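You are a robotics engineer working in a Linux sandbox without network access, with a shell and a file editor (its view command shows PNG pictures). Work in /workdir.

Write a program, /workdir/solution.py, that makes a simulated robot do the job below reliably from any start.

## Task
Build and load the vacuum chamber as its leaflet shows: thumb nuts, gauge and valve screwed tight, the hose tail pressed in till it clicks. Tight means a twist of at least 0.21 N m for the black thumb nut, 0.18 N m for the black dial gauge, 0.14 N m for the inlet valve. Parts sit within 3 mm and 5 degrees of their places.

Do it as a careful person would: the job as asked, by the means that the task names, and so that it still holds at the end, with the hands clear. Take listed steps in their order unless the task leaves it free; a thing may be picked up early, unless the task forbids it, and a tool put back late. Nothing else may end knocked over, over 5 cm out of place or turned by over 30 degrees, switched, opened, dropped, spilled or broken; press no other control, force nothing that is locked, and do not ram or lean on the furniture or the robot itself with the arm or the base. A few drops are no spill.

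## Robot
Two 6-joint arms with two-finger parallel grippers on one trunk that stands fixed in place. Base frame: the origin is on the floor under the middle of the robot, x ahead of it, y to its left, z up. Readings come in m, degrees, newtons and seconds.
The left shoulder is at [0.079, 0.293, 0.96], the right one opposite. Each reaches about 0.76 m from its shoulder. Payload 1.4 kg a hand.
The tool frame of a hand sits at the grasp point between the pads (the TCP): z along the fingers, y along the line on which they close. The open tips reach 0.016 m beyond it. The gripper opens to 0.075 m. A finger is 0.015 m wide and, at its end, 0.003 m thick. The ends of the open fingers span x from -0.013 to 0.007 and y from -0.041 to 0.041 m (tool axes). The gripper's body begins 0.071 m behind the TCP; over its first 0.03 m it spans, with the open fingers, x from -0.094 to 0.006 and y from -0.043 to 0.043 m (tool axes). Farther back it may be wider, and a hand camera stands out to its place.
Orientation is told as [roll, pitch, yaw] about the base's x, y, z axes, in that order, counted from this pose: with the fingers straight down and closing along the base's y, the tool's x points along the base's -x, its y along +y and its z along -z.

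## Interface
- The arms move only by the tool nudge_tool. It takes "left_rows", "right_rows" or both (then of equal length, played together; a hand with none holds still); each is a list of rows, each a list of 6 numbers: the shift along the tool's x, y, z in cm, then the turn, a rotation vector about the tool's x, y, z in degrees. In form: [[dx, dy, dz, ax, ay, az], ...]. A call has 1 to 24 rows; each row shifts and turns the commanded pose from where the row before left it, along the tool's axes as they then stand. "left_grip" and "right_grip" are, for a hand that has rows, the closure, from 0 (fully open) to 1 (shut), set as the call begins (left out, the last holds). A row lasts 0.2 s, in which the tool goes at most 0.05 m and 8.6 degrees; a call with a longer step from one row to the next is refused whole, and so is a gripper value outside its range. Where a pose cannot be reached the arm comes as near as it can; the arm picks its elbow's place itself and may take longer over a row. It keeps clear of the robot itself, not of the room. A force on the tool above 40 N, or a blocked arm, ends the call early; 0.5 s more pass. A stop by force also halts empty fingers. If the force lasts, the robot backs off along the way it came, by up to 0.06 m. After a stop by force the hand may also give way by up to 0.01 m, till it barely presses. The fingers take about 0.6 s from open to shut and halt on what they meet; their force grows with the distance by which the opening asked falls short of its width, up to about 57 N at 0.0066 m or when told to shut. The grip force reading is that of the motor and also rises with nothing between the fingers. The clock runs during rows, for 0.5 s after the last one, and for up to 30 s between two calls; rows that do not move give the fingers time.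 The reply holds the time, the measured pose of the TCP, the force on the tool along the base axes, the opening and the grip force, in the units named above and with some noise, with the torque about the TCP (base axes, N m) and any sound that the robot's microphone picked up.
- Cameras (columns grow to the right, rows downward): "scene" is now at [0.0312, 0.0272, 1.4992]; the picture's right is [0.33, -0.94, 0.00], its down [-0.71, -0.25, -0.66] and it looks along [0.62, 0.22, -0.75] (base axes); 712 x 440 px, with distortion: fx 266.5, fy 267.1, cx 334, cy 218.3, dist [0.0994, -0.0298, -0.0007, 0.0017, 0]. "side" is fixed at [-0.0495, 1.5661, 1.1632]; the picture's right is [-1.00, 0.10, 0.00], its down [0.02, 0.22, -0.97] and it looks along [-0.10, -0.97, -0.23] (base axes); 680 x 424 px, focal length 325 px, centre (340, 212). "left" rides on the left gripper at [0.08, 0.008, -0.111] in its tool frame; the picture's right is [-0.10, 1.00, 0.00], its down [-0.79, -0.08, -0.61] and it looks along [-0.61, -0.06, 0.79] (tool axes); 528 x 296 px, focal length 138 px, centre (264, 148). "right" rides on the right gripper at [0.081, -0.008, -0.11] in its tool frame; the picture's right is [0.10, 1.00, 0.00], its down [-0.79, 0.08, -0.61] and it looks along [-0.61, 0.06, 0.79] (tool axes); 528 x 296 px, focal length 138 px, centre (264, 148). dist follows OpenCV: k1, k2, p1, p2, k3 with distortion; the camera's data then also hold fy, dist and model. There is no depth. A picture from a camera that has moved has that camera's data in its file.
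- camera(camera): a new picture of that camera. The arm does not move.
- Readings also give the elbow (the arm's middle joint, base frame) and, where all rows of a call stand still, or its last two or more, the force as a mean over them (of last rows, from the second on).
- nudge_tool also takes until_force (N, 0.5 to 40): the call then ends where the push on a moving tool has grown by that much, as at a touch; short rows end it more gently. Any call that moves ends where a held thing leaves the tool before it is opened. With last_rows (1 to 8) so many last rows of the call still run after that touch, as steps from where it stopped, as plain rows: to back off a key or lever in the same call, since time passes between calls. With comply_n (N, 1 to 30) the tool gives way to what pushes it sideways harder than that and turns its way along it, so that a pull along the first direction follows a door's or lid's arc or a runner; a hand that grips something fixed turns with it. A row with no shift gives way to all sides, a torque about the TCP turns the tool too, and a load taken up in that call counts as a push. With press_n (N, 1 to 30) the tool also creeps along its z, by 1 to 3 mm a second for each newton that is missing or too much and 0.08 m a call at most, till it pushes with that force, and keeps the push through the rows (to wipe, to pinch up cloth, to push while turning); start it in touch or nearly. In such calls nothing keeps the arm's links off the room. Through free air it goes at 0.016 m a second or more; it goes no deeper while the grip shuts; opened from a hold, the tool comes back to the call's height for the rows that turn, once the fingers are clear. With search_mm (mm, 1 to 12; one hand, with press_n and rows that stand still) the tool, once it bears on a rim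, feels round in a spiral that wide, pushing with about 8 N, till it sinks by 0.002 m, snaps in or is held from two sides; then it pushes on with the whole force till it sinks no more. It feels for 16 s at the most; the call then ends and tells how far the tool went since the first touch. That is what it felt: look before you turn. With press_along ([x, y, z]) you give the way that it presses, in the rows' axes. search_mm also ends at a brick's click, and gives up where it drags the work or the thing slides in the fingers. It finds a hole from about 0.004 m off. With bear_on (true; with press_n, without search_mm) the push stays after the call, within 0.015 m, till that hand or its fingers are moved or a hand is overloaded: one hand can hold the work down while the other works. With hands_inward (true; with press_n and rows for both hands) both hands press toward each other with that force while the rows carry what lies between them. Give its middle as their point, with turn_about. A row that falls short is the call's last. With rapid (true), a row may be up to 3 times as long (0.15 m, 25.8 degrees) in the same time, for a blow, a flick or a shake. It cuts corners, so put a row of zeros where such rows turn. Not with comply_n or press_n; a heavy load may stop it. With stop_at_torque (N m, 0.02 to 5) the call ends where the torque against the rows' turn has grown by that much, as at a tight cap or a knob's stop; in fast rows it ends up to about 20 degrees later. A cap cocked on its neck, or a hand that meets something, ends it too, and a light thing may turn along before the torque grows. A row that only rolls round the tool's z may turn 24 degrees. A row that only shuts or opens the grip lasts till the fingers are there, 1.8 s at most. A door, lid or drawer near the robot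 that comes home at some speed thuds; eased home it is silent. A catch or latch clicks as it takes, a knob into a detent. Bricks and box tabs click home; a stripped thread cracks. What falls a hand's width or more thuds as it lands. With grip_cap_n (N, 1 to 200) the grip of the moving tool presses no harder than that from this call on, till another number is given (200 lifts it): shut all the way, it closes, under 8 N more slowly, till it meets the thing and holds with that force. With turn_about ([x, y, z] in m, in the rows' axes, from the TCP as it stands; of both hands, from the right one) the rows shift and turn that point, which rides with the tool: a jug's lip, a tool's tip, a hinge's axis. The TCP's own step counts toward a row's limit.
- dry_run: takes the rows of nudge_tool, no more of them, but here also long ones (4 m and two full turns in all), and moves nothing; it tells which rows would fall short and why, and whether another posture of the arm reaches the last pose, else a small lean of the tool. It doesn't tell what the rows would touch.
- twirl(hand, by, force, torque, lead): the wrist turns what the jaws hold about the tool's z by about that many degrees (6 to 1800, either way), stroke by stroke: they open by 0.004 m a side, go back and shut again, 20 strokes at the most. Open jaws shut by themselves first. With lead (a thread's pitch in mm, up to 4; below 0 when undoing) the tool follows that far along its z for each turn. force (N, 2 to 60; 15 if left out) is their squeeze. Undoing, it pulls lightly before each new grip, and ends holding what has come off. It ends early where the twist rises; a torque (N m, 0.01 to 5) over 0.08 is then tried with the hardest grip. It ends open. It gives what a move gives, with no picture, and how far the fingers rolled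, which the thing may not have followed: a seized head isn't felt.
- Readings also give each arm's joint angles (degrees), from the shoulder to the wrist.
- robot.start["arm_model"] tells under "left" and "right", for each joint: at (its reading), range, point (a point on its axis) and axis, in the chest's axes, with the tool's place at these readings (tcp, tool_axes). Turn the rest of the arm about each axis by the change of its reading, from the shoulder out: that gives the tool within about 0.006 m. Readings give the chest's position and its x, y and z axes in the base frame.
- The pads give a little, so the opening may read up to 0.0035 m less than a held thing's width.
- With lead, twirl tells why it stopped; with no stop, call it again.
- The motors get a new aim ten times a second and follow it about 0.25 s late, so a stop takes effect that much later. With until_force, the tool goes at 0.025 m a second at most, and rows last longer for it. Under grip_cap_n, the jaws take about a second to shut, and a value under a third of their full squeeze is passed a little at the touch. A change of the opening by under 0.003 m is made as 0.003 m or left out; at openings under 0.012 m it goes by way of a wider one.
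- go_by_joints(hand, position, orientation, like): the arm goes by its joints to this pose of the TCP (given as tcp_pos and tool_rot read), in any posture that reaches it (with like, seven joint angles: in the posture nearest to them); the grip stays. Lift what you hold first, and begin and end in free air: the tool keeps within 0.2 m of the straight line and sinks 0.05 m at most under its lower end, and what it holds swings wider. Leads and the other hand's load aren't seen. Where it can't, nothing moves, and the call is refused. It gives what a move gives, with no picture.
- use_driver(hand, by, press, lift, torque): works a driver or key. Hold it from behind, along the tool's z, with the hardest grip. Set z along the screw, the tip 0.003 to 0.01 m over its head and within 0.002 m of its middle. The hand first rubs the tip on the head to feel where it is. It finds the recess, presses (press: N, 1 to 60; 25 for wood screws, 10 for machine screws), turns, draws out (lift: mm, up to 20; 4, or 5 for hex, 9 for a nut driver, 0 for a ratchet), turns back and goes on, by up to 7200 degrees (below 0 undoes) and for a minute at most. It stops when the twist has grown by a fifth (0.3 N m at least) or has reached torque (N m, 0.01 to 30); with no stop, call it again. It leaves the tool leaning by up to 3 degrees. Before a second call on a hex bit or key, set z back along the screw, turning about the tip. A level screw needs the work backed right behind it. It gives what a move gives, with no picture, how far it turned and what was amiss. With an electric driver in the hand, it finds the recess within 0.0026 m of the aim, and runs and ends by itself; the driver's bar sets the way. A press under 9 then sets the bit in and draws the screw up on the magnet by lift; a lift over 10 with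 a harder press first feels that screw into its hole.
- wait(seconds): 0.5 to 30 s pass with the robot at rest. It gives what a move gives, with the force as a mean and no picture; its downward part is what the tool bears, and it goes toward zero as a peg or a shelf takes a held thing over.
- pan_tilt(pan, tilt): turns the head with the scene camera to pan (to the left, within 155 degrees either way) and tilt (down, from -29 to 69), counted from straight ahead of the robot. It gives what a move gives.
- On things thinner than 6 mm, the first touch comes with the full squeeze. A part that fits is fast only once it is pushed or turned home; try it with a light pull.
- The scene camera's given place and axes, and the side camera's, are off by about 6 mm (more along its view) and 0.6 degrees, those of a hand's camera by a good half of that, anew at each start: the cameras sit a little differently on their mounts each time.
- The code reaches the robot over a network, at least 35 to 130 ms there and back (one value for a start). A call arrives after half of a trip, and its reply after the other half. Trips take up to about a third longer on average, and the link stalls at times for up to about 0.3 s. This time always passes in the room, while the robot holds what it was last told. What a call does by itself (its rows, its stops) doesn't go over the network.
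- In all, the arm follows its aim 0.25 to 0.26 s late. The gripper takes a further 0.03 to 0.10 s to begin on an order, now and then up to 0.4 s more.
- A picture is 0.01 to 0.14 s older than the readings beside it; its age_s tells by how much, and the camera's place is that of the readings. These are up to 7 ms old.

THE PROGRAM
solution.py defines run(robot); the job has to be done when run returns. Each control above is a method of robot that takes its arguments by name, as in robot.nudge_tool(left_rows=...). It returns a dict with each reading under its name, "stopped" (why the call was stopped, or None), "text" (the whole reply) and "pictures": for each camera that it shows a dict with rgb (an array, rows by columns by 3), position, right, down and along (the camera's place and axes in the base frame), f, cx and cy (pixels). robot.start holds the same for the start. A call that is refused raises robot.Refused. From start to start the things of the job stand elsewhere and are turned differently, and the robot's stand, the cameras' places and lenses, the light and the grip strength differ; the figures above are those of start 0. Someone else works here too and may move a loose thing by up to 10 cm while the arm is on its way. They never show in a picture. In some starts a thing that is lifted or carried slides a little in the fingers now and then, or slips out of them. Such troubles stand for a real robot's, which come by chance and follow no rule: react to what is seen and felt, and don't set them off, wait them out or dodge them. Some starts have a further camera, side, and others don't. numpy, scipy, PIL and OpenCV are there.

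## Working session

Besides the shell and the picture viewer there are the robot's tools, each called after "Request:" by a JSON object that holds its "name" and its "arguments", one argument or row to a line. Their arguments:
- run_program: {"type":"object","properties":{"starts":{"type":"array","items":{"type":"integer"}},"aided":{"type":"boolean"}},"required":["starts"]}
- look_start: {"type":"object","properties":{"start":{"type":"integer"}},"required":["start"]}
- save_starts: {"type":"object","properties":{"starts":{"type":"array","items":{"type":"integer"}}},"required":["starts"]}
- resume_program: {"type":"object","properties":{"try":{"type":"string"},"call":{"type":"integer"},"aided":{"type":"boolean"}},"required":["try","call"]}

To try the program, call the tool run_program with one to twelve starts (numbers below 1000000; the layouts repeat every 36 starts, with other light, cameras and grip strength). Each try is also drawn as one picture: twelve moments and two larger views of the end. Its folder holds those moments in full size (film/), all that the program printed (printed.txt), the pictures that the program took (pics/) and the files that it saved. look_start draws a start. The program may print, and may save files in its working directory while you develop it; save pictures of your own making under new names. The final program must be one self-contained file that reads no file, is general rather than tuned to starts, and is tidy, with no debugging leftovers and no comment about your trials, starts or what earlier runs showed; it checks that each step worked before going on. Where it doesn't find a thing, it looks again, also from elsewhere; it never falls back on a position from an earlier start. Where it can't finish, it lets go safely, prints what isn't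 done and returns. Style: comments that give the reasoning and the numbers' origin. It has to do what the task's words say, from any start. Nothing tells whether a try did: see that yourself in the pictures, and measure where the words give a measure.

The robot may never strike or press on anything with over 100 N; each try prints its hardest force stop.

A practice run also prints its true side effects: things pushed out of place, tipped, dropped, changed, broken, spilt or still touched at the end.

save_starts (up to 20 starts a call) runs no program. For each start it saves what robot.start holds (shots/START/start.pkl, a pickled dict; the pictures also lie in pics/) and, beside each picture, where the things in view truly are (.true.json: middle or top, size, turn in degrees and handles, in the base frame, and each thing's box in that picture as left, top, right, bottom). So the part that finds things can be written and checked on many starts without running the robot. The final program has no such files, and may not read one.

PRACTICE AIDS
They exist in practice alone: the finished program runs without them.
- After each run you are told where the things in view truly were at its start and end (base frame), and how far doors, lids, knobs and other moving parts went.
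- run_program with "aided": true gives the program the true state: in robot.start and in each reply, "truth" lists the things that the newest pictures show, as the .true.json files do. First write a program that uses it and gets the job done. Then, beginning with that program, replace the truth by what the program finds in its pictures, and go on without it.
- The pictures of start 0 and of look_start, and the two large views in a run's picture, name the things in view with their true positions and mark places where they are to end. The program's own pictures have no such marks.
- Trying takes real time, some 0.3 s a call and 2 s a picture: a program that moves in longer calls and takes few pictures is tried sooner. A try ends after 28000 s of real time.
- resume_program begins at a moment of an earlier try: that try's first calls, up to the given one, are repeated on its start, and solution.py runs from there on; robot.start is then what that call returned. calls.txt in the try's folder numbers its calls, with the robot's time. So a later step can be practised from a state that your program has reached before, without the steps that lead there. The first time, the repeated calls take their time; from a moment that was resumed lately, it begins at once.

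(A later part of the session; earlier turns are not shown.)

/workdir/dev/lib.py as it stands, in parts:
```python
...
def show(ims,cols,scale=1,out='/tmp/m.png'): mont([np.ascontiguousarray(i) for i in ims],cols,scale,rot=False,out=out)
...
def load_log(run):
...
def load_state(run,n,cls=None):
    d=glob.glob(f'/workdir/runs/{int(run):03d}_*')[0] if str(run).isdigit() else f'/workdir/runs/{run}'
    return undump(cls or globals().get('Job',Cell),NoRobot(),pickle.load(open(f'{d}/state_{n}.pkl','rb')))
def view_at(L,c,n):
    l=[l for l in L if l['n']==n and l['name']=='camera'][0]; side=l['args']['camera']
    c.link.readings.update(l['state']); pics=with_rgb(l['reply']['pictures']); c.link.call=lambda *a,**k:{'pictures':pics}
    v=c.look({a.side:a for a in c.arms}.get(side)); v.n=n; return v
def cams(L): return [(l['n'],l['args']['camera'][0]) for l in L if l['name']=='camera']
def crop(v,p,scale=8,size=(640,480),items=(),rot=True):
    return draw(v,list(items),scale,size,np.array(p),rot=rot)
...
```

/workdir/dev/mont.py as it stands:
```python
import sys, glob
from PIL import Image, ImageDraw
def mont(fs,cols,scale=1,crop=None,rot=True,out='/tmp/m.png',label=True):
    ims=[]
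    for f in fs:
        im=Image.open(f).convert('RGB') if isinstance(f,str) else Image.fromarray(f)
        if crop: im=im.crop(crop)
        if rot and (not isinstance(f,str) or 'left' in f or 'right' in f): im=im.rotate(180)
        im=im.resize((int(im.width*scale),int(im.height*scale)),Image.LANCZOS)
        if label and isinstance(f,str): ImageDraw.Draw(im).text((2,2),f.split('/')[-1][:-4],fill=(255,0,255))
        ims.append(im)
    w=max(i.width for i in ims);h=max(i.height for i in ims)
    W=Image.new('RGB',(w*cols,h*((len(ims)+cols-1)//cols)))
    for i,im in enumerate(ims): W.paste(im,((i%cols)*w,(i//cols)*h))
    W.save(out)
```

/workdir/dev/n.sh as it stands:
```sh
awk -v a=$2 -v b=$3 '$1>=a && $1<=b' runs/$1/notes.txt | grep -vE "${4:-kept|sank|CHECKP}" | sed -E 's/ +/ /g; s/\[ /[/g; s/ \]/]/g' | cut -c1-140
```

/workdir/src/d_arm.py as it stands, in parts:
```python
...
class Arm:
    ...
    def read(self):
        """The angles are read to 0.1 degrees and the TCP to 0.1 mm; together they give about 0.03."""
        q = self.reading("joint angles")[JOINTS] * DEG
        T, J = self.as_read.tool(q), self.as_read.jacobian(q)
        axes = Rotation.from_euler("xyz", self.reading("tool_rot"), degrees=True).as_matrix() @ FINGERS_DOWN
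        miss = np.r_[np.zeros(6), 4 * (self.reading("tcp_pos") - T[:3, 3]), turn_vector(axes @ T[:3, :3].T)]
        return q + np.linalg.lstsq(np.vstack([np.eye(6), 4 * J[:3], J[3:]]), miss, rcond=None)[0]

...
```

```bash
cd /workdir; ls keep | head -20; ls runs/037_start0/pics | wc -l; ls runs/038_start4/pics | wc -l; du -sh runs/038_start4; cat dev/lib.py; bash dev/n.sh 038_start4 255 335
```

```text
037_start0
037_start1
037_start10
037_start15
037_start17
037_start7
037_start8
468
192
29M	runs/038_start4
"""dev: loads src/*.py into one namespace and adds offline helpers"""
import glob, pickle, sys, os, json
sys.path.insert(0,'/workdir/dev')
for _f in sorted(glob.glob('/workdir/src/*.py')): exec(compile(open(_f).read(),_f,'exec'))
from mont import mont
np.set_printoptions(precision=3,suppress=True,linewidth=170)
def read_tool(s,h): return pose(Rotation.from_euler('xyz',s[h+'_tool_rot'],degrees=True).as_matrix()@FINGERS_DOWN,s[h+'_tcp_pos'])
def draw(v,items,scale=3,boxsize=None,centre=None,masked=True,rot=False,col=(255,0,255)):
    im=cv2.resize(v.rgb,None,fx=scale,fy=scale,interpolation=cv2.INTER_CUBIC); U=[np.zeros((0,2))]
    for m,T in items:
        o=Outline(v,m,T,[i for i in items if i[0] is not m and not isinstance(i[0][0],Wire)],masked); U.append(o.at)
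        for u in (o.at+.5)*scale-.5: cv2.circle(im,(int(round(u[0])),int(round(u[1]))),0 if scale<4 else 1,col,-1)
    if boxsize is not None:
        U=np.vstack(U); c=v.project(np.array(centre)) if centre is not None else (U.min(0)+U.max(0))/2 if len(U) else v.middle
        bw,bh=(boxsize,boxsize) if np.isscalar(boxsize) else boxsize
        x0=int(np.clip(c[0]*scale-bw/2,0,im.shape[1]-bw)); y0=int(np.clip(c[1]*scale-bh/2,0,im.shape[0]-bh)); im=im[y0:y0+bh,x0:x0+bw]
    return np.ascontiguousarray(im[::-1,::-1] if rot else im)
def shape_fit(views,poses,make,P,free,reach=1.5,iters=4,spread=(1,1,1,.2,.2,.2),masked=True,others=(),quiet=False):
    """shape parameters (mm) and one pose per view, each held toward its start"""
    P0=list(poses); W=np.diag(1/(np.array(spread)*np.repeat([MM,DEG],3))**2)
    for it in range(iters):
        nf=len(free); H=np.zeros((nf,nf)); bb=np.zeros(nf); st=[]; ss=0;sw=0
        for v,To,Tp in zip(views,poses,P0):
            mk=(lambda P: make(P,v)) if make.__code__.co_argcount==2 else make
            o=Outline(v,mk(P),To,others,masked); eye=inverse(o.to_camera)[:3,3]; Js=[]
            if len(o.at)<6: st.append((np.zeros((6,6)),np.zeros((6,nf)),np.zeros(6))); continue
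            for k in free:
                X2=np.vstack([c for s in mk({**P,k:P[k]+1e-4}) for c in s.curves(eye)])[:,:3]
                Js.append(((o.pixels(X2[o.shown])-o.at)*o.normals).sum(1)/1e-4 if len(X2)==len(o.shown) else np.zeros(len(o.at)))
            Js=np.stack(Js,1); d,w=o.measure(reach); w=o.weights*w/(1+(d/(reach*.5))**2)**2/.25; J=o.jacobian(); back=inverse(To)@Tp
            A=np.linalg.inv(J.T@(J*w[:,None])+W); B=J.T@(Js*w[:,None]); c=J.T@(w*d)+W@np.r_[back[:3,3],turn_vector(back)]
            H+=Js.T@(Js*w[:,None])-B.T@A@B; bb+=Js.T@(w*d)-B.T@A@c; st.append((A,B,c)); ss+=(w*d*d).sum(); sw+=w.sum()
        x=np.linalg.solve(H+np.eye(nf)*.3,bb)
        P={**P,**{k:P[k]+dx for k,dx in zip(free,x)}}; poses=[To@nudged(A@(c-B@x)) for To,(A,B,c) in zip(poses,st)]
    if not quiet: print({k:round(float(P[k]),2) for k in free},'rms',round(np.sqrt(ss/sw),3))
    return P,poses
def ortho(V,To,z,ext,res=.25,centre=(0,0),mode='median',hide=None):
    xs=np.arange(-ext,ext,res)+res/2; X=np.stack(np.meshgrid(xs+centre[0],-xs+centre[1]),-1); X=np.dstack([X,np.full(X.shape[:2],z)])*MM; out=[]
    for k,v in enumerate(V):
        T=To[k] if isinstance(To,list) else To
        uv=v.project(apply(T,X)); im=sample(v.rgb,uv).astype(np.float32); im[~v.usable(uv)]=np.nan; out.append(im)
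    import warnings; warnings.simplefilter('ignore')
    return np.nan_to_num((np.nanmedian if mode=='median' else np.nanmean)(out,0)).clip(0,255).astype(np.uint8)
def ticks(im,x0,y1,res,step=10):
    h,w=im.shape[:2]; im=np.ascontiguousarray(im)
    for x in np.arange(np.ceil(x0/step)*step,x0+w*res,step): u=int((x-x0)/res); cv2.line(im,(u,0),(u,8),(255,0,255)); cv2.putText(im,f'{x:.0f}',(u-8,20),0,.35,(255,0,255))
    for y in np.arange(np.floor(y1/step)*step,y1-h*res,-step): u=int((y1-y)/res); cv2.line(im,(0,u),(8,u),(255,0,255)); cv2.putText(im,f'{y:.0f}',(10,u+4),0,.35,(255,0,255))
    return im
class FakeLink:
    def __init__(s,start): s.readings=dict(start); s.pic=None
    def call(s,name,**k): return {'pictures':s.pic}
def replay(run,start=None):
    """arms and views of a logged run"""
    L=pickle.load(open(f'/workdir/runs/{run}/log.pkl','rb'))
    st=L[0]['start'] if 'start' in L[0] else pickle.load(open(f'/workdir/shots/{start}/start.pkl','rb'))
    link=FakeLink(st); arms={h:Arm(link,h) for h in ('left','right')}; V=[]
    for i,l in enumerate(L):
        if l['name']=='camera':
            c=l['args']['camera']; link.readings.update(l['state']); link.pic=l['pics']
            V.append(arms[c].look() if c in arms else View(l['pics'][c])); V[-1].index=i; V[-1].state=l['state']
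    return L,arms,V
def load1():
    """start 1 close-ups (009) and base views (006), bundle adjusted"""
    L,arms,V=replay('009_start1',1); L6,_,V6=replay('006_start1',1)
    cal,P,P6=pickle.load(open('/workdir/runs/009_start1/cal.pkl','rb'))
    for h in arms: arms[h].offsets,arms[h].mount=cal[h]
    for v,T in zip(V+V6,P+P6): v.T=T
    return arms,V,V6
def sideview(v,T,xr,zr,res=.25,y=0,step=None):
    """picture resampled on the plane y=const of frame T (mm)"""
    xs=np.arange(xr[0],xr[1],res)+res/2; zs=np.arange(zr[1],zr[0],-res)-res/2
    X,Z=np.meshgrid(xs,zs); P=np.dstack([X,0*X+y,Z])*MM
    uv=v.project(apply(T,P)); im=sample(v.rgb,uv); im[~v.usable(uv)]=0
    return ticks(im,xr[0],zr[1],res,step or (10 if res<.6 else 50))
def facing(v,x,y,z=.74):
    """frame at (x,y,z) whose -y points to the camera"""
    d=np.array([x,y])-v.T[:2,3]; return flat(x,y,z,np.arctan2(d[1],d[0])-np.pi/2)
def top(V,T,z,ext,res=.25,centre=(0,0),mode='median'): return ticks(ortho(V,T,z,ext,res,centre,mode),centre[0]-ext,centre[1]+ext,res)
def show(ims,cols,scale=1,out='/tmp/m.png'): mont([np.ascontiguousarray(i) for i in ims],cols,scale,rot=False,out=out)
def nearest(V,p,n,margin=12):
    vs=[v for v in V if v.arm and v.usable(v.project(np.array(p))+np.array([[0,0],[margin,0],[-margin,0],[0,margin],[0,-margin]])).all()]
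    return sorted(vs,key=lambda v:apply(inverse(v.T),p)[2])[:n]
def measure_part(V,make,P,T,free,n=12,others=(),h=.01,spread=(4,4,3,.5,.5,3),reaches=(4,3,2,1.5,1.5),masked=True):
    vs=nearest(V,T[:3,3]+h*EZ,n)
    for i in range(2):
        f=Fit(vs,make(P),T,spread,others,reaches=reaches if i==0 else (2,1.5),start=None if i==0 else f.T)
        P,poses=shape_fit(vs,[f.T]*len(vs),make,P,free,reach=2 if i==0 else 1.5,iters=4,spread=(1,1,1,.2,.2,.2),others=others,quiet=i==0)
    print('  at',f.T[:3,3]*1000,'yaw',yaw_of(f.T)/DEG,'tilt',tilt_of(f.T)/DEG,'match',round(f.match,2),len(vs))
    return P,vs,poses
from PIL import Image
def load_log(run):
    d=glob.glob(f'/workdir/runs/{int(run):03d}_*')[0] if str(run).isdigit() else f'/workdir/runs/{run}'
    L=pickle.load(open(d+'/log.pkl','rb')); state={}
    fs={c:sorted(glob.glob(d+f'/pics/*_{c}.png'),key=lambda f:int(os.path.basename(f).split('_')[0])) for c in ('left','right','scene','side')}
    for l in L:
        state={**state,**l['reply']}; l['state']=state
        for c,p in (l['reply'].get('pictures') or {}).items():
            if fs[c]: p['file']=fs[c].pop(0)
    return L
def with_rgb(pics): return {c:{**p,'rgb':np.array(Image.open(p['file']).convert('RGB'))} for c,p in pics.items() if 'file' in p}
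def log_views(L,cal=None):
    link=FakeLink({**L[0]['reply'],'pictures':with_rgb(L[0]['reply']['pictures'])}); arms={h:Arm(link,h) for h in ('left','right')}; V=[]
    if cal:
        for h in arms: arms[h].offsets,arms[h].mount,arms[h].chain.root=cal[h]
    for l in L:
        if l['name']=='camera':
            c=l['args']['camera']; link.readings.update(l['state']); link.pic=with_rgb(l['reply']['pictures'])
            V.append(arms[c].look() if c in arms else View(link.pic[c])); V[-1].n=l['n']; V[-1].state=l['state']
    return arms,V
KIND={'chamber base':'base','flat black gasket':'black gasket','red rim gasket':'red gasket','clear chamber tube':'tube','white blank cradle':'cradle','steel sinker weight':'sinker','chamber lid':'lid','maple pen blank':'blank','wide steel washer':'washer','blue sealing ring':'ring','black thumb nut':'nut'}
def truth(s):
    out={}
    for f in glob.glob(f'/workdir/shots/{s}/pics/*.true.json'):
        for t in json.load(open(f))['things']:
            k=KIND.get(t['name'],t['name']); T=flat(*t['centre'][:2],t['foot_top_z'][0],t['yaw']*DEG)
            if k=='lid': T=T@flat(0,-.0125,0)
            if not any(norm(T[:3,3]-U[:3,3])<.005 for U in out.get(k,[])): out.setdefault(k,[]).append(T)
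    return out
exec(open('/workdir/dev/tail.py').read().replace('Link.call=_call',''))
def note(*a): print(*[f'{x:.2f}' if isinstance(x,float) else x for x in a])
def checkpoint(*a): pass
def snapshot(*a): pass
class NoRobot: start={}
def load_state(run,n,cls=None):
    d=glob.glob(f'/workdir/runs/{int(run):03d}_*')[0] if str(run).isdigit() else f'/workdir/runs/{run}'
    return undump(cls or globals().get('Job',Cell),NoRobot(),pickle.load(open(f'{d}/state_{n}.pkl','rb')))
def view_at(L,c,n):
    l=[l for l in L if l['n']==n and l['name']=='camera'][0]; side=l['args']['camera']
    c.link.readings.update(l['state']); pics=with_rgb(l['reply']['pictures']); c.link.call=lambda *a,**k:{'pictures':pics}
    v=c.look({a.side:a for a in c.arms}.get(side)); v.n=n; return v
def cams(L): return [(l['n'],l['args']['camera'][0]) for l in L if l['name']=='camera']
def crop(v,p,scale=8,size=(640,480),items=(),rot=True):
    return draw(v,list(items),scale,size,np.array(p),rot=rot)
def load_snaps(run): return {d['n']:d for d in pickle.load(open(f'/workdir/runs/{run}/snaps.pkl','rb'))}
def from_snap(L,d):
    """cell, worker, seat and the views of one sight_seat"""
    d=copy.deepcopy(d); c=undump(Job,NoRobot(),d); s=dict(d['seat']); kind,T,eyes=s.pop('kind'),s.pop('T'),s.pop('eyes')
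    seat=Seat.__new__(Seat); seat.__dict__.update(s); seat.target=Thing(kind,T) if kind in('rod','port') else c.one(kind)
    V=[view_at(L,c,d['n']+1+k) for k in range(len(eyes))]; seat.eyes=[v.arm for v in V]
    return c,V[0].arm,seat,V
def true_at(L,n):
    out={}
    for t in [l for l in L if l['n']==n][0]['reply'].get('truth') or []: out.setdefault(KIND.get(t['name'],t['name']),[]).append(t)
    return out
 255 anchor right [-0.04 3.46 2.43] [0.71 0.53 0.] 0.95 0.70
 255 anchor left [3.19 -2.18 -0.9] [0.13 0.23 0.94] 0.61 0.42
 255 SITS blank [-1.2 -0.94 0.54] [-0.15 0.59 -1.27] 0.92 0.72
 255 PLAN sinker left 1.20 18.00 30.00
 258 sight sinker [0.1 -1.42 0.39] 0.46 0.90 0.93
 260 sight sinker [-0.02 -0.18 0.39] -0.43 0.88 0.93
 262 at grasp [0.48 -0.43 -0.23] [-0.27 -0.46 0.38]
 263 opening 29.60 31.3
 265 held [-1.66 0.05 0.83] [0.08 -0.44 -0.38] 0.79 0.68 0.60 29.60
 268 ~ stopped in row 6 (left hand): the held thing left the tool; the commanded pose is now the measured one
 268 FAILED the left arm was stopped: stopped in row 6 (left hand): the held thing left the tool; the commanded pose is now the measured one
 273 watch 5.17 False [6.17 88.11 112.94]
 276 watch 4.41 False [-9.32 -110.97 131.55]
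 279 inspected sinker [313.24 273.58 740.] 0.52 [316.2 295.5 749.7] yaw -49.9 tilt 49.6
 279 no way left 0.02
 279 no way left 0.01
 279 FAILED no clear way for the left arm
 282 watch 5.33 True [-7.7 -110.17 159.2]
 283 watch 4.53 False [-40.23 83.9 124.78]
 286 inspected sinker [313.24 273.58 740.] 0.68 [297. 283.2 770.6] yaw -47.3 tilt 125.0
 286 no way left 0.02
 286 no way left 0.01
 286 FAILED no clear way for the left arm
 289 watch 5.29 False [29.5 90.23 95.54]
 291 watch 5.49 False [-44.76 -80.36 94.86]
 294 inspected sinker [313.24 273.58 740.] 0.62 [318.7 299.1 760.] yaw -29.7 tilt 133.4
 294 no way left 0.02
 294 no way left 0.01
 294 FAILED no clear way for the left arm
 297 watch 5.33 False [-25.79 -88.13 97.59]
 299 watch 5.33 False [11.86 102.23 91.05]
 302 inspected sinker [313.24 273.58 740.] 0.64 [301.2 288.9 760.7] yaw 130.3 tilt 125.9
 302 no way left 0.02
 302 no way left 0.01
 302 FAILED no clear way for the left arm
 305 watch 5.26 False [9.67 92. 104.96]
 307 watch 5.09 False [-39.93 -98.68 100.18]
 310 inspected sinker [313.24 273.58 740.] 0.77 [303.6 286.3 759.6] yaw 131.6 tilt 125.0
 310 FAILED neither hand can take the sinker
 313 watch 5.63 False [-13.94 -91.88 85.72]
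 315 watch 4.62 False [104.22 60.26 112.55]
 318 inspected sinker [311. 292.79 740.] 0.68 [302.1 287. 759.4] yaw 132.0 tilt 125.1
 322 sightings [(np.float64(-0.25), array([309., 294., 740.])), (np.float64(-0.09), array([264., 333., 740.])), (np.float64(-0.04), array([3
 322 watch 5.21 False [-10.48 70.98 121.82]
 325 sightings [(np.float64(-0.05), array([741., 147., 740.])), (np.float64(-0.05), array([519., -153., 757.])), (np.float64(-0.04), array([
 325 watch 2.27 False [-180.12 138.57 198.51]
 327 watch 0.88 False [-175.2 7.97 153.58]
 329 inspected sinker [741. 147. 740.] 0.71 [715.5 119.6 778.7] yaw -6.9 tilt 89.1
 329 FAILED no free place for the sinker
 333 Traceback (most recent call last):
 333 wall 868.80 cpu 163.89
```

```bash
cd /workdir && for s in 2 4 9 11 12 14 16; do mkdir -p keep/038_start$s; cp -al runs/038_start$s/pics keep/038_start$s/ 2>/dev/null || cp -r runs/038_start$s/pics keep/038_start$s/; done; cat dev/tr.py; python dev/tr.py 038_start4 262 333 sinker | cut -c1-150 | head -30
rm -f /tmp/m.png; python - <<'E'
exec(open('/workdir/dev/lib.py').read())
run='038_start4'; L=load_log(run); print([c for c in cams(L) if c[0]>265])
c=load_state(run,279)
ims=[]
for n in (276,279,307,310):
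    try: v=view_at(L,c,n)
    except Exception as e: print(n,e); continue
    ims.append(crop(v,[.312,.292,.75],5,(500,400)))
show(ims,2)
E
```

```text
"""python dev/tr.py RUN a b kinds(comma) [note regex]: true poses (mm, from the base's middle) where they changed, beside the notes"""
import sys,pickle,re,numpy as np
run,a,b,kinds=sys.argv[1],int(sys.argv[2]),int(sys.argv[3]),sys.argv[4].split(','); rx=sys.argv[5] if len(sys.argv)>5 else 'under|down|FAILED|SITS|PLAN'
every=len(sys.argv)>6
L=pickle.load(open(f'/workdir/runs/{run}/log.pkl','rb')); notes={}
for l in open(f'/workdir/runs/{run}/notes.txt'):
    m=re.match(r' *(\d+) (.*)',l)
    if m and re.search(rx,m[2]): notes.setdefault(int(m[1]),[]).append(re.sub(r' +',' ',m[2]).replace('[ ','[').replace(' ]',']').strip()[:90])
last={}
for l in L:
    T=l['reply'].get('truth') or []
    base=[t for t in T if t['name']=='chamber base']
    if base: B=np.array(base[0]['centre'])*[1,1,0]
    if not a<=l['n']<=b or not (l['n'] in notes or every): continue
    out=[]
    for k in kinds:
        now=[]
        for t in T:
            if k in t['name'] and not (k=='blank' and 'cradle' in t['name']):
                c=np.round((np.array(t['centre'])-(B if k!='base' else 0))*1000).astype(int); s=f"{k[:3]}({c[0]},{c[1]} z{round(t['foot_top_z'][0]*1000-740)} y{t['yaw']:.0f} t{t['tilt']})"; now.append(s)
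                if s not in last.get(k,[]): out.append(s)
        last[k]=now
    if out or l['n'] in notes: print(l['n'],' '.join(out),'|',' ; '.join(notes.get(l['n'],[])))
268 sin(-93,213 z-7 y130 t125) | FAILED the left arm was stopped: stopped in row 6 (left hand): the held thing left the too
279  | FAILED no clear way for the left arm
286  | FAILED no clear way for the left arm
294 sin(-90,219 z-10 y133 t150) | FAILED no clear way for the left arm
302 sin(-95,213 z-7 y131 t125) | FAILED no clear way for the left arm
310  | FAILED neither hand can take the sinker
329  | FAILED no free place for the sinker
[(276, 'l'), (279, 'l'), (283, 'l'), (286, 'l'), (291, 'l'), (294, 'l'), (299, 'l'), (302, 'l'), (307, 'l'), (310, 'l'), (315, 'l'), (318, 'l'), (322, 's'), (325, 'l'), (327, 'l'), (329, 'l')]
```

View /tmp/m.png

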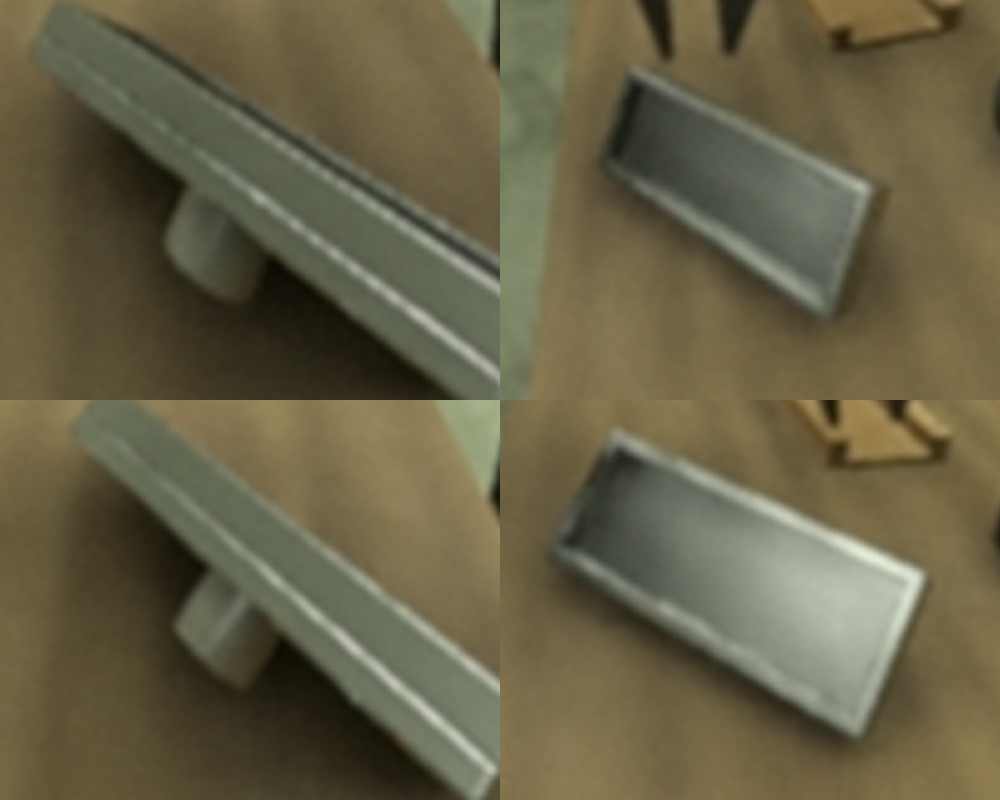

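```bash
cd /workdir && bash dev/n.sh 038_start16 135 230 "kept|sank|CHECKP|anchor" | head -120; python dev/tr.py 038_start16 135 260 cradle 'held|miss|FAILED|grasp' | cut -c1-60 | grep cra | head -40
```

```text
 139 held [-1.08 -0.11 1.19] [0.19 0.58 -0.15] 0.37 0.26 0.65 29.10
 139 miss [0.93 -2.28] 0.09 askew 0.47 above 4.49
 142 under -0.65 at [0.01 -0.01 -0.1] [1.41 -1.39]
 148 SLID
 148 held [-2.19 0.65 -8.57] [-0.07 3.24 -0.26] 0.42 0.17 0.66 29.10
 148 miss [-5.64 -0.2] 0.59 askew 2.58 above -4.16
 153 held [0.49 0.1 -0.32] [-0.02 0.33 0.01] 0.38 0.36 0.66 29.10
 153 miss [-0.64 0.9] -0.09 askew 0.34 above -3.30
 162 held [-3.27 0.02 1.37] [0.18 0.72 -0.21] 0.39 0.33 0.64 29.10
 162 miss [0.62 -4.04] 0.36 askew 1.15 above -2.06
 167 held [0.26 0.2 0.01] [-0.14 -0.52 -0.18] 0.39 0.36 0.64 29.10
 167 miss [-0.83 -0.38] 0.11 askew 0.33 above -3.94
 171 held [1.16 -0.22 -0.64] [0.01 0.05 0.2] 0.37 0.38 0.65 29.10
 171 miss [-0.08 -0.15] 0.14 askew 0.22 above -2.25
 176 held [0.8 -0.08 -0.43] [-0. 0. 0.07] 0.39 0.37 0.65 29.10
 176 miss [-0.32 0.67] 0.07 askew 0.22 above -3.08
 182 held [-0.64 0.04 0.33] [0.07 -0.26 0.06] 0.41 0.37 0.64 29.10
 182 miss [0.3 -0.44] 0.02 askew 0.31 above -2.98
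 185 FAILED the cradle does not come to rest over its seat
 189 watch 2.90 False [-178.97 -87.22 69.64]
 191 held [-0.44 0.12 0.13] [-0.1 -0.31 -0.1] 0.59 0.56 0.74 29.10
 194 held [-2.19 0.01 1.2] [-0.09 -0.38 0.07] 0.31 0.25 0.72 29.10
 194 miss [0.74 -2.47] 0.31 askew 0.32 above 13.50
 199 held [-2.3 -0.16 1.34] [-0.31 0.11 -0.07] 0.37 0.27 0.70 29.10
 199 miss [0.33 -3.01] -0.18 askew 0.45 above 8.41
 204 held [0.58 0.13 -0.39] [0.1 -0.01 0.15] 0.32 0.34 0.71 29.10
 204 miss [0.14 0.76] 0.15 askew 1.42 above 8.30
 206 held [0.74 0.17 -0.46] [0.16 -0.09 0.19] 0.31 0.33 0.72 29.10
 206 miss [0.14 0.76] 0.15 askew 1.43 above 8.30
 208 held [0.51 0.12 -0.4] [0.1 -0. 0.1] 0.33 0.34 0.71 29.10
 208 miss [0.14 0.75] 0.15 askew 1.42 above 8.30
 210 held [0.58 0.19 -0.44] [0.15 0. 0.22] 0.32 0.34 0.72 29.10
 210 miss [0.14 0.76] 0.16 askew 1.42 above 8.30
 212 held [0.42 0.12 -0.39] [0.12 0.07 0.14] 0.32 0.34 0.72 29.10
 212 miss [0.15 0.75] 0.17 askew 1.42 above 8.31
 212 FAILED the cradle does not come to rest over its seat
 223 PLAN cradle left 2.73 30.00 30.00
 225 sight cradle [-12.28 1.22 2.05] 1.75 0.42 0.91
 227 sight cradle [-0.45 -0.37 2.23] -0.88 0.33 0.91
 227 FAILED the cradle is not where it was
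139 cra(-2,48 z25 y-86 t1) | held [-1.08 -0.11 1.19] [0.19 0
148 cra(0,45 z24 y-86 t7) | held [-2.19 0.65 -8.57] [-0.07 3
153 cra(-5,45 z25 y-85 t5) | held [0.49 0.1 -0.32] [-0.02 0.
162 cra(-5,46 z25 y-86 t5) | held [-3.27 0.02 1.37] [0.18 0.
167 cra(-5,44 z23 y-85 t4) | held [0.26 0.2 0.01] [-0.14 -0.
171 cra(-5,43 z25 y-85 t4) | held [1.16 -0.22 -0.64] [0.01 0
182 cra(-6,44 z24 y-85 t4) | held [-0.64 0.04 0.33] [0.07 -0
185 cra(-5,44 z23 y-85 t4) | FAILED the cradle does not come
191 cra(-4,47 z53 y-86 t10) | held [-0.44 0.12 0.13] [-0.1 -
194 cra(0,40 z39 y-85 t3) | held [-2.19 0.01 1.2] [-0.09 -0.
199 cra(-1,40 z33 y-85 t3) | held [-2.3 -0.16 1.34] [-0.31 0
204 cra(-1,36 z33 y-85 t2) | held [0.58 0.13 -0.39] [0.1 -0.
227 cra(-27,194 z0 y2 t10) | FAILED the cradle is not where 
245 cra(-26,194 z27 y2 t10) | held [0.78 0.09 -0.68] [-0.04 
250 cra(-1,2 z53 y-87 t0) | held [-0.6 -0.07 0.18] [0.11 -0.
253 cra(4,-2 z32 y-87 t2) | held [0.4 0.11 -0.01] [0.33 -0.2
258 cra(1,-2 z26 y-87 t1) | held [-0.09 0.01 0.] [-0.13 0.01
```

```bash
cd /workdir && cat src/b_shapes.py src/c_vision.py
```

```text
# ---------------------------------------------------------------------------
# Solids. A part is a list of them; they give its edges for the cameras, tell
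# what they hide, and how far a point is from them. Sizes are given in mm.
# `tone` is the change of colour from outside an outline to inside it, as
# (brightness, red - green, blue - brightness); None where it has no fixed sign.
# ---------------------------------------------------------------------------

def spaced(length, pitch=2 * MM, least=2):
    count = max(least, int(round(length / pitch)))
    return (np.arange(count) + 0.5) / count


def edge(points, along, face_a, face_b, eye):
    """Samples of an edge between two faces: place, way, inward way, faces seen."""
    seen = sum((np.sum(n * (eye - points), -1) > 0).astype(int) for n in (face_a, face_b))
    wide = lambda v: np.broadcast_to(v, points.shape)
    return np.column_stack([points, wide(along), wide(-(face_a + face_b)), seen])


class Solid:
    def __init__(self, z, at=(0, 0), frame=None, edges="tbs", tone=None, clear=False, weight=1.0):
        self.low, self.high = z[0] * MM, z[1] * MM
        self.frame = pose(at=(at[0] * MM, at[1] * MM, 0)) if frame is None else frame
        self.local = inverse(self.frame)
        self.wanted, self.tone, self.clear, self.weight = edges, tone, clear, weight

    def moved(self, T):
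        twin = copy.copy(self)
        twin.frame, twin.local = T @ self.frame, inverse(T @ self.frame)
        return twin

    def curves(self, eye):
        """The wanted edges: t(op), b(ottom), s(ides); T and B are those of a hole."""
        for c in self.edges(apply(self.local, eye)):
            R = self.frame[:3, :3].T
            yield np.column_stack([apply(self.frame, c[:, :3]), c[:, 3:6] @ R, c[:, 6:9] @ R, c[:, 9]])

    def hides(self, points, eye):
        p = apply(self.local, points)
        way = apply(self.local, eye) - p
        length = norm(way)
        way = way / length[:, None]
        rise = np.where(np.abs(way[:, 2]) < 1e-9, 1e-9, way[:, 2])
        a, b = (self.low + 2e-5 - p[:, 2]) / rise, (self.high - 2e-5 - p[:, 2]) / rise
        near, far = np.maximum(np.minimum(a, b), 0), np.minimum(np.maximum(a, b), length)
        return self.chord(p[:, :2], way[:, :2], near, far) > 0.2 * MM

    def distance(self, points):
        p = apply(self.local, points)
        side = self.sideways(p[..., :2])
        ends = np.maximum(self.low - p[..., 2], p[..., 2] - self.high)
        return np.hypot(np.maximum(side, 0), np.maximum(ends, 0)) + np.minimum(np.maximum(side, ends), 0)


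class Round(Solid):
    def __init__(self, radius, z, hole=0.0, **more):
        super().__init__(z, **more)
        self.radius, self.hole = radius * MM, hole * MM

    def edges(self, eye):
        rims = (("t", self.radius, self.high, 1, 1), ("b", self.radius, self.low, 1, -1),
                ("T", self.hole, self.high, -1, 1), ("B", self.hole, self.low, -1, -1))
        for key, radius, z, outward, upward in rims:
            if key in self.wanted:
                a = 2 * np.pi * spaced(2 * np.pi * np.sqrt(radius * 6 * MM), 1.2 * MM)
                out = np.column_stack([np.cos(a), np.sin(a), 0 * a])
                yield edge(radius * out + z * EZ, np.cross(EZ, out), outward * out, upward * EZ, eye)
        if "s" in self.wanted:
            z = self.low + spaced(self.high - self.low) * (self.high - self.low)
            for side in (1, -1):
                a = np.arctan2(eye[1], eye[0]) + side * np.arccos(min(1, self.radius / norm(eye[:2])))
                out = np.array([np.cos(a), np.sin(a), 0])
                line = edge(self.radius * out + np.outer(z, EZ), EZ, out, out, eye)
                line[:, 9] = 1
                yield line

    def chord(self, p, way, near, far):
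        a, b, c = np.sum(way * way, 1) + 1e-12, np.sum(p * way, 1), np.sum(p * p, 1)

        def within(radius):
            half = np.sqrt(np.maximum(b * b - a * (c - radius ** 2), 0))
            return np.maximum(np.minimum(far, (half - b) / a) - np.maximum(near, (-half - b) / a), 0)
        return within(self.radius - 2e-5) - (within(self.hole + 2e-5) if self.hole else 0)

    def sideways(self, p):
        r = norm(p)
        return np.maximum(r - self.radius, self.hole - r) if self.hole else r - self.radius

    def footprint(self):
        a = 2 * np.pi * spaced(2 * np.pi * self.radius, 12 * MM, 8)
        return self.radius * np.column_stack([np.cos(a), np.sin(a)])


class Glass(Round):
    """A clear tube. Each wall that the eye looks through adds to its tint: those steps are its edges."""

    def edges(self, eye):
        a = 2 * np.pi * spaced(1, 1 / 120)
        out = np.column_stack([np.cos(a), np.sin(a), 0 * a])
        near = out @ eye > self.radius
        for z, upward in ((self.high, 1), (self.low, -1)):
            radius = np.where(near == (upward * (eye[2] - z) > 0), self.hole, self.radius)
            yield np.column_stack([radius[:, None] * out + z * EZ, np.cross(EZ, out), 0 * out - upward * EZ, 1 + 0 * a])
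        yield from super().edges(eye)


class Prism(Solid):
    """A convex polygon, corners counterclockwise, drawn out along z."""

    def __init__(self, corners, z, **more):
        super().__init__(z, **more)
        self.corners = np.array(corners, float) * MM
        self.sides = np.roll(self.corners, -1, 0) - self.corners
        self.normals = unit(self.sides[:, ::-1] * [1, -1])
        self.offsets = np.sum(self.normals * self.corners, 1)

    def edges(self, eye):
        faces = np.column_stack([self.normals, 0 * self.offsets])
        for k, (corner, side) in enumerate(zip(self.corners, self.sides)):
            line = np.r_[corner, 0] + np.outer(spaced(norm(side), least=1), np.r_[side, 0])
            for key, z, upward in (("t", self.high, EZ), ("b", self.low, -EZ)):
                if key in self.wanted:
                    yield edge(line + z * EZ, unit(np.r_[side, 0]), faces[k], upward, eye)
            if "s" in self.wanted:
                z = self.low + spaced(self.high - self.low) * (self.high - self.low)
                yield edge(np.r_[corner, 0] + np.outer(z, EZ), EZ, faces[k], faces[k - 1], eye)

    def chord(self, p, way, near, far):
        rate = way @ self.normals.T
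        rate = np.where(np.abs(rate) < 1e-9, 1e-9, rate)
        t = (self.offsets - 2e-5 - p @ self.normals.T) / rate
        return (np.minimum(np.where(rate > 0, t, 9).min(1), far)
                - np.maximum(np.where(rate < 0, t, -9).max(1), near))

    def sideways(self, p):
        return (p @ self.normals.T - self.offsets).max(-1)

    def footprint(self):
        return np.vstack([c + np.outer(spaced(norm(s), 12 * MM, 1) - spaced(norm(s), 12 * MM, 1)[0], s)
                          for c, s in zip(self.corners, self.sides)])


def box(x, y, z, **more):
    return Prism([(x[0], y[0]), (x[1], y[0]), (x[1], y[1]), (x[0], y[1])], z, **more)


def hexagon(radius, z, start=0.0, **more):
    a = start + np.arange(6) * np.pi / 3
    return Prism(radius * np.column_stack([np.cos(a), np.sin(a)]), z, **more)


class Wire:
    """A bare outline that hides nothing; `inward` points to the part's side of it."""
    clear, weight = True, 1.0

    def __init__(self, corners, inward, tone):
        self.corners, self.inward, self.tone = np.array(corners, float) * MM, np.array(inward, float), tone

    def curves(self, eye):
        for a, b in zip(self.corners, self.corners[1:]):
            line = a + np.outer(spaced(1, 0.125), b - a)
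            yield np.column_stack([line, np.tile(np.r_[unit(b - a), self.inward, 1], (len(line), 1))])


# ---------------------------------------------------------------------------
# Pictures, and fitting a part's edges to them
# ---------------------------------------------------------------------------

def sample(image, pixels):
    shape = pixels.shape[:-1]
    u, v = pixels.reshape(shape[0], -1, 2).astype(np.float32).transpose(2, 0, 1)
    out = cv2.remap(image, u, v, cv2.INTER_CUBIC, borderMode=cv2.BORDER_REPLICATE)
    return out.reshape(shape + image.shape[2:])


class View:
    """One picture as a pinhole camera at the pose T (x right, y down, z ahead)."""

    def __init__(self, picture):
        self.f = picture["f"]
        self.middle = np.array([picture["cx"], picture["cy"]]) - 0.5  # counted from pixel centres
        self.K = np.array([[self.f, 0, self.middle[0]], [0, self.f, self.middle[1]], [0, 0, 1]])
        self.rgb = np.ascontiguousarray(picture["rgb"])
        self.free = np.ones(self.rgb.shape[:2], np.uint8)  # 0 where the robot is in the way
        if "dist" in picture:
            lens = self.K.copy()
            lens[1, 1] = picture.get("fy", self.f)
            maps = cv2.initUndistortRectifyMap(lens, np.array(picture["dist"], float), None, self.K,
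                                               self.free.shape[::-1], cv2.CV_32FC1)
            self.rgb = cv2.remap(self.rgb, *maps, cv2.INTER_CUBIC)
            self.free = cv2.erode(cv2.remap(self.free, *maps, cv2.INTER_NEAREST), np.ones((5, 5)))
        axes = np.array([picture["right"], picture["down"], picture["along"]]).T
        self.T = pose(Rotation.from_matrix(axes).as_matrix(), picture["position"])
        self.arm = self.shares = None
        self.hands = []  # other hands that stood in the picture, as (solids, pose)
        self.balance(np.ones(3))

    def balance(self, gains):
        self.balanced = rgb = self.rgb.astype(np.float32) * np.asarray(gains, np.float32)
        light = rgb.mean(2)
        self.colour = cv2.GaussianBlur(np.dstack([light, rgb[..., 0] - rgb[..., 1], rgb[..., 2] - light]),
                                       (0, 0), 0.5)
        self.du, self.dv = (cv2.Scharr(self.colour, -1, *d) / 32 for d in ((1, 0), (0, 1)))

    def pixels(self, points):
        """Pixels of points in the camera's axes; those behind it land far outside."""
        ahead = points[..., 2:] > 0.01
        return np.where(ahead, points[..., :2] / np.maximum(points[..., 2:], 0.01) * self.f + self.middle, -99)

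    def project(self, points):
        return self.pixels(apply(inverse(self.T), points))

    def rays(self, pixels):
        flat_rays = np.concatenate([(pixels - self.middle) / self.f, np.ones(pixels.shape[:-1] + (1,))], -1)
        return unit(flat_rays @ self.T[:3, :3].T)

    def usable(self, pixels):
        rows, columns = self.free.shape
        u, v = np.moveaxis(np.round(pixels).astype(int), -1, 0)
        inside = (u > 1) & (u < columns - 2) & (v > 1) & (v < rows - 2)
        return inside & (self.free[np.clip(v, 0, rows - 1), np.clip(u, 0, columns - 1)] > 0)

    def cover(self, points, margin=2):
        """Mark the convex hull of these points (camera axes) as not usable."""
        points = points[points[:, 2] > 0.011]
        if len(points) > 2:
            hull = cv2.convexHull(np.round(np.clip(self.pixels(points), -3000, 3000)).astype(np.int32))
            cv2.fillConvexPoly(self.free, hull, 0)
            cv2.polylines(self.free, [hull], True, 0, 2 * margin)


def unhidden(points, eye, things):
    """Which points the eye sees past things, given as (solids, pose)."""
    shown = np.ones(len(points), bool)
    for solids, T in things:
        there, eye_there = apply(inverse(T), points), apply(inverse(T), eye)
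        for solid in solids:
            if not solid.clear and shown.any():
                shown[shown] = ~solid.hides(there[shown], eye_there)
    return shown


class Outline:
    """The edges of solids at the pose T that a view can see, as short samples."""

    def __init__(self, view, solids, T, others=(), masked=True):
        self.view, self.to_camera = view, inverse(view.T) @ T
        eye = inverse(self.to_camera)[:3, 3]
        curves = [(s, c) for s in solids for c in s.curves(eye)]
        per_curve = lambda values: np.repeat(np.array(values, float), [len(c) for _, c in curves], 0)
        data = np.vstack([c for _, c in curves])
        points, along, inward, faces = data[:, :3], data[:, 3:6], data[:, 6:9], data[:, 9]
        pixels = self.pixels(points)
        shown = (faces > 0) | (per_curve([s.clear for s, _ in curves]) > 0)
        shown[shown] = unhidden(points[shown], eye, [(solids, np.eye(4))])
        self.whole = max(shown.sum(), 1)
        shown &= view.usable(pixels) if masked else pixels[:, 0] > 0
        shown[shown] = unhidden(apply(T, points[shown]), view.T[:3, 3], [*others, *view.hands])
        # A crease close beside an outline would only be drawn to that stronger edge.
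        crease = faces == 2
        if (shown & crease).any() and (shown & ~crease).any():
            gap = cKDTree(pixels[shown & ~crease]).query(pixels[shown & crease])[0]
            shown[shown & crease] = gap > 2.5
        step = self.pixels(points + 1e-4 * along) - pixels
        normals = unit(step[:, ::-1] * [1, -1])
        normals[np.sum(normals * (self.pixels(points + 1e-4 * inward) - pixels), 1) < 0] *= -1
        tones = per_curve([(0, 0, 0) if s.tone is None else s.tone for s, _ in curves])
        tones[crease] = 0
        # Samples closer than a pixel and a half share their evidence.
        weights = per_curve([s.weight for s, _ in curves]) * np.where(crease, 0.5, 1)
        weights *= np.clip(norm(step) * 1e4 * 1.5 * MM, 0.1, 1.5) / 1.5
        self.all_points, self.shown = points, shown
        self.points, self.at, self.normals = points[shown], pixels[shown], normals[shown]
        self.tones, self.weights = tones[shown], weights[shown]
        self.curve = per_curve(range(len(curves)))[shown]

    def pixels(self, points):
        return self.view.pixels(apply(self.to_camera, points))

    def strength(self, gradient):
        """Edge strength from colour gradients (sample, position, channel)."""
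        signed = np.einsum("npc,nc->np", gradient, self.tones)
        return np.where(self.tones.any(1)[:, None], signed, norm(gradient))

    def measure(self, reach):
        """Offset in pixels to the picture's edge along each normal, and its clarity."""
        offsets = np.arange(-reach - 0.5, reach + 0.75, 0.25)
        at = self.at[:, None] + offsets[:, None] * self.normals[:, None]
        own = (sample(self.view.du, at) * self.normals[:, None, :1]
               + sample(self.view.dv, at) * self.normals[:, None, 1:])
        # Pooling along the curve lifts faint edges over the grain and the wood's streaks.
        pooled, count = own.copy(), np.ones(len(own))
        for k in (1, 2):
            near = (self.curve[k:] == self.curve[:-k]) & (norm(self.at[k:] - self.at[:-k]) < 8)
            pooled[k:] += own[:-k] * near[:, None, None]
            pooled[:-k] += own[k:] * near[:, None, None]
            count[k:] += near
            count[:-k] += near
        strength = np.maximum(self.strength(pooled / count[:, None, None]), 0)
        inner = strength[:, 1:-1]
        peaks = (inner >= strength[:, :-2]) & (inner > strength[:, 2:])
        merit = peaks * np.sqrt(inner) * np.exp(-(offsets[1:-1] / reach) ** 2)
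        best, rows = merit.argmax(1) + 1, np.arange(len(merit))
        before, peak, after = (strength[rows, best + k] for k in (-1, 0, 1))
        offset = offsets[best] + 0.125 * (before - after) / np.minimum(before - 2 * peak + after, -1e-6)
        clarity = np.clip((peak - 1.5) / 6, 0, 1) * (merit.max(1) > 0)  # the grain gives about 1.5
        return np.where(clarity > 0, offset, 0), clarity

    def jacobian(self):
        """Pixels along the normals per shift and turn of the part, in its own axes."""
        p = apply(self.to_camera, self.points)
        slope = np.column_stack([self.normals, -np.sum(self.normals * p[:, :2], 1) / p[:, 2]])
        slope = (slope * self.view.f / p[:, 2:]) @ self.to_camera[:3, :3]
        return np.column_stack([slope, np.cross(self.points, slope)])

    def evidence(self, at):
        """How well edges run through the samples if they lay at these pixels (sample, trial, 2)."""
        rows, columns = self.view.free.shape
        u, v = np.moveaxis(np.round(at).astype(int), -1, 0)
        u, v = np.clip(u, 0, columns - 1), np.clip(v, 0, rows - 1)
        du, dv, n = self.view.du[v, u], self.view.dv[v, u], self.normals[:, None]
        across = self.strength(du * n[..., :1] + dv * n[..., 1:])
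        merit = np.clip(across - 0.5 * np.abs(self.strength(du * n[..., 1:] - dv * n[..., :1])), 0, 8)
        return self.weights @ merit / self.weights.sum()

    def best_shift(self, radius):
        """The shift in whole pixels that puts the outline on the most edges."""
        steps = np.arange(-radius, radius + 1)
        shifts = np.stack(np.meshgrid(steps, steps), -1).reshape(-1, 2)
        merit = self.evidence(self.at[:, None] + shifts) * (1 - 0.1 * (norm(shifts) / radius) ** 2)
        return shifts[merit.argmax()], merit.max()

    def best_slide(self, T, radius):
        """The same for a level shift of the part, which stands at T, by up to `radius`."""
        pixel = norm(apply(self.to_camera, self.points.mean(0))) / self.view.f
        steps = np.linspace(-radius, radius, 2 * int(min(radius / pixel, 25)) + 3)
        shifts = np.stack(np.meshgrid(steps, steps, 0), -1).reshape(-1, 3)
        merit = self.evidence(self.pixels(self.points[:, None] + shifts @ T[:3, :3]))
        merit *= 1 - 0.1 * (norm(shifts) / radius) ** 2
        return shifts[merit.argmax()], merit.max()


def level_spread(T, spread):
    """The covariance, in the axes of T, of shifts (mm) and turns (degrees) along the base's axes."""
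    to_part = np.kron(np.eye(2), T[:3, :3].T) * spread * np.repeat([MM, DEG], 3)
    return to_part @ to_part.T


class Fit:
    """A part's pose from its edges in some views, held toward a prior.

    `spread` is the prior's standard deviation of shift (mm) and turn (degrees) in the
    part's axes, or its covariance. `match` is the share of the visible edges that were
    found where the pose puts them, and `seen` the share of the part in the best view.
    `odds` weighs the edges found against the way from the prior, to choose between fits.
    """

    def __init__(self, views, solids, T, spread, others=(), reaches=(4, 3, 2, 1.5, 1.5), start=None,
                 masked=True):
        spread = np.array(spread, float)
        covariance = spread if spread.ndim == 2 else np.diag((spread * np.repeat([MM, DEG], 3)) ** 2)
        prior = np.linalg.inv(covariance)
        self.T, self.information = T if start is None else start, prior
        for reach in reaches:
            outlines = [Outline(view, solids, self.T, others, masked) for view in views]
            outlines = [o for o in outlines if len(o.at) > 5]
            if not outlines:
                self.match = self.seen = self.odds = 0.0
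                return
            offset, clarity = np.hstack([o.measure(reach) for o in outlines])
            J, weights = np.vstack([o.jacobian() for o in outlines]), np.hstack([o.weights for o in outlines])
            back = inverse(self.T) @ T
            home, step = np.r_[back[:3, 3], turn_vector(back)], np.zeros(6)
            for _ in range(6):
                miss = offset - J @ step
                # Neighbouring samples share their errors, so each counts as 0.7 px, not 0.3.
                w = weights * clarity / (1 + (miss / (0.4 * reach)) ** 2) ** 2 / 0.7 ** 2
                self.information = J.T @ (J * w[:, None]) + prior
                step = np.linalg.solve(self.information, J.T @ (w * offset) + prior @ home)
            self.T = self.T @ nudged(step)
            self.match = weights @ (clarity * (np.abs(miss) < 0.7)) / weights.sum()
            self.odds = weights @ (clarity * np.exp(-(miss / 0.6) ** 2)) - 0.5 * (step - home) @ prior @ (step - home)
            self.seen = max(len(o.at) / o.whole for o in outlines)
```

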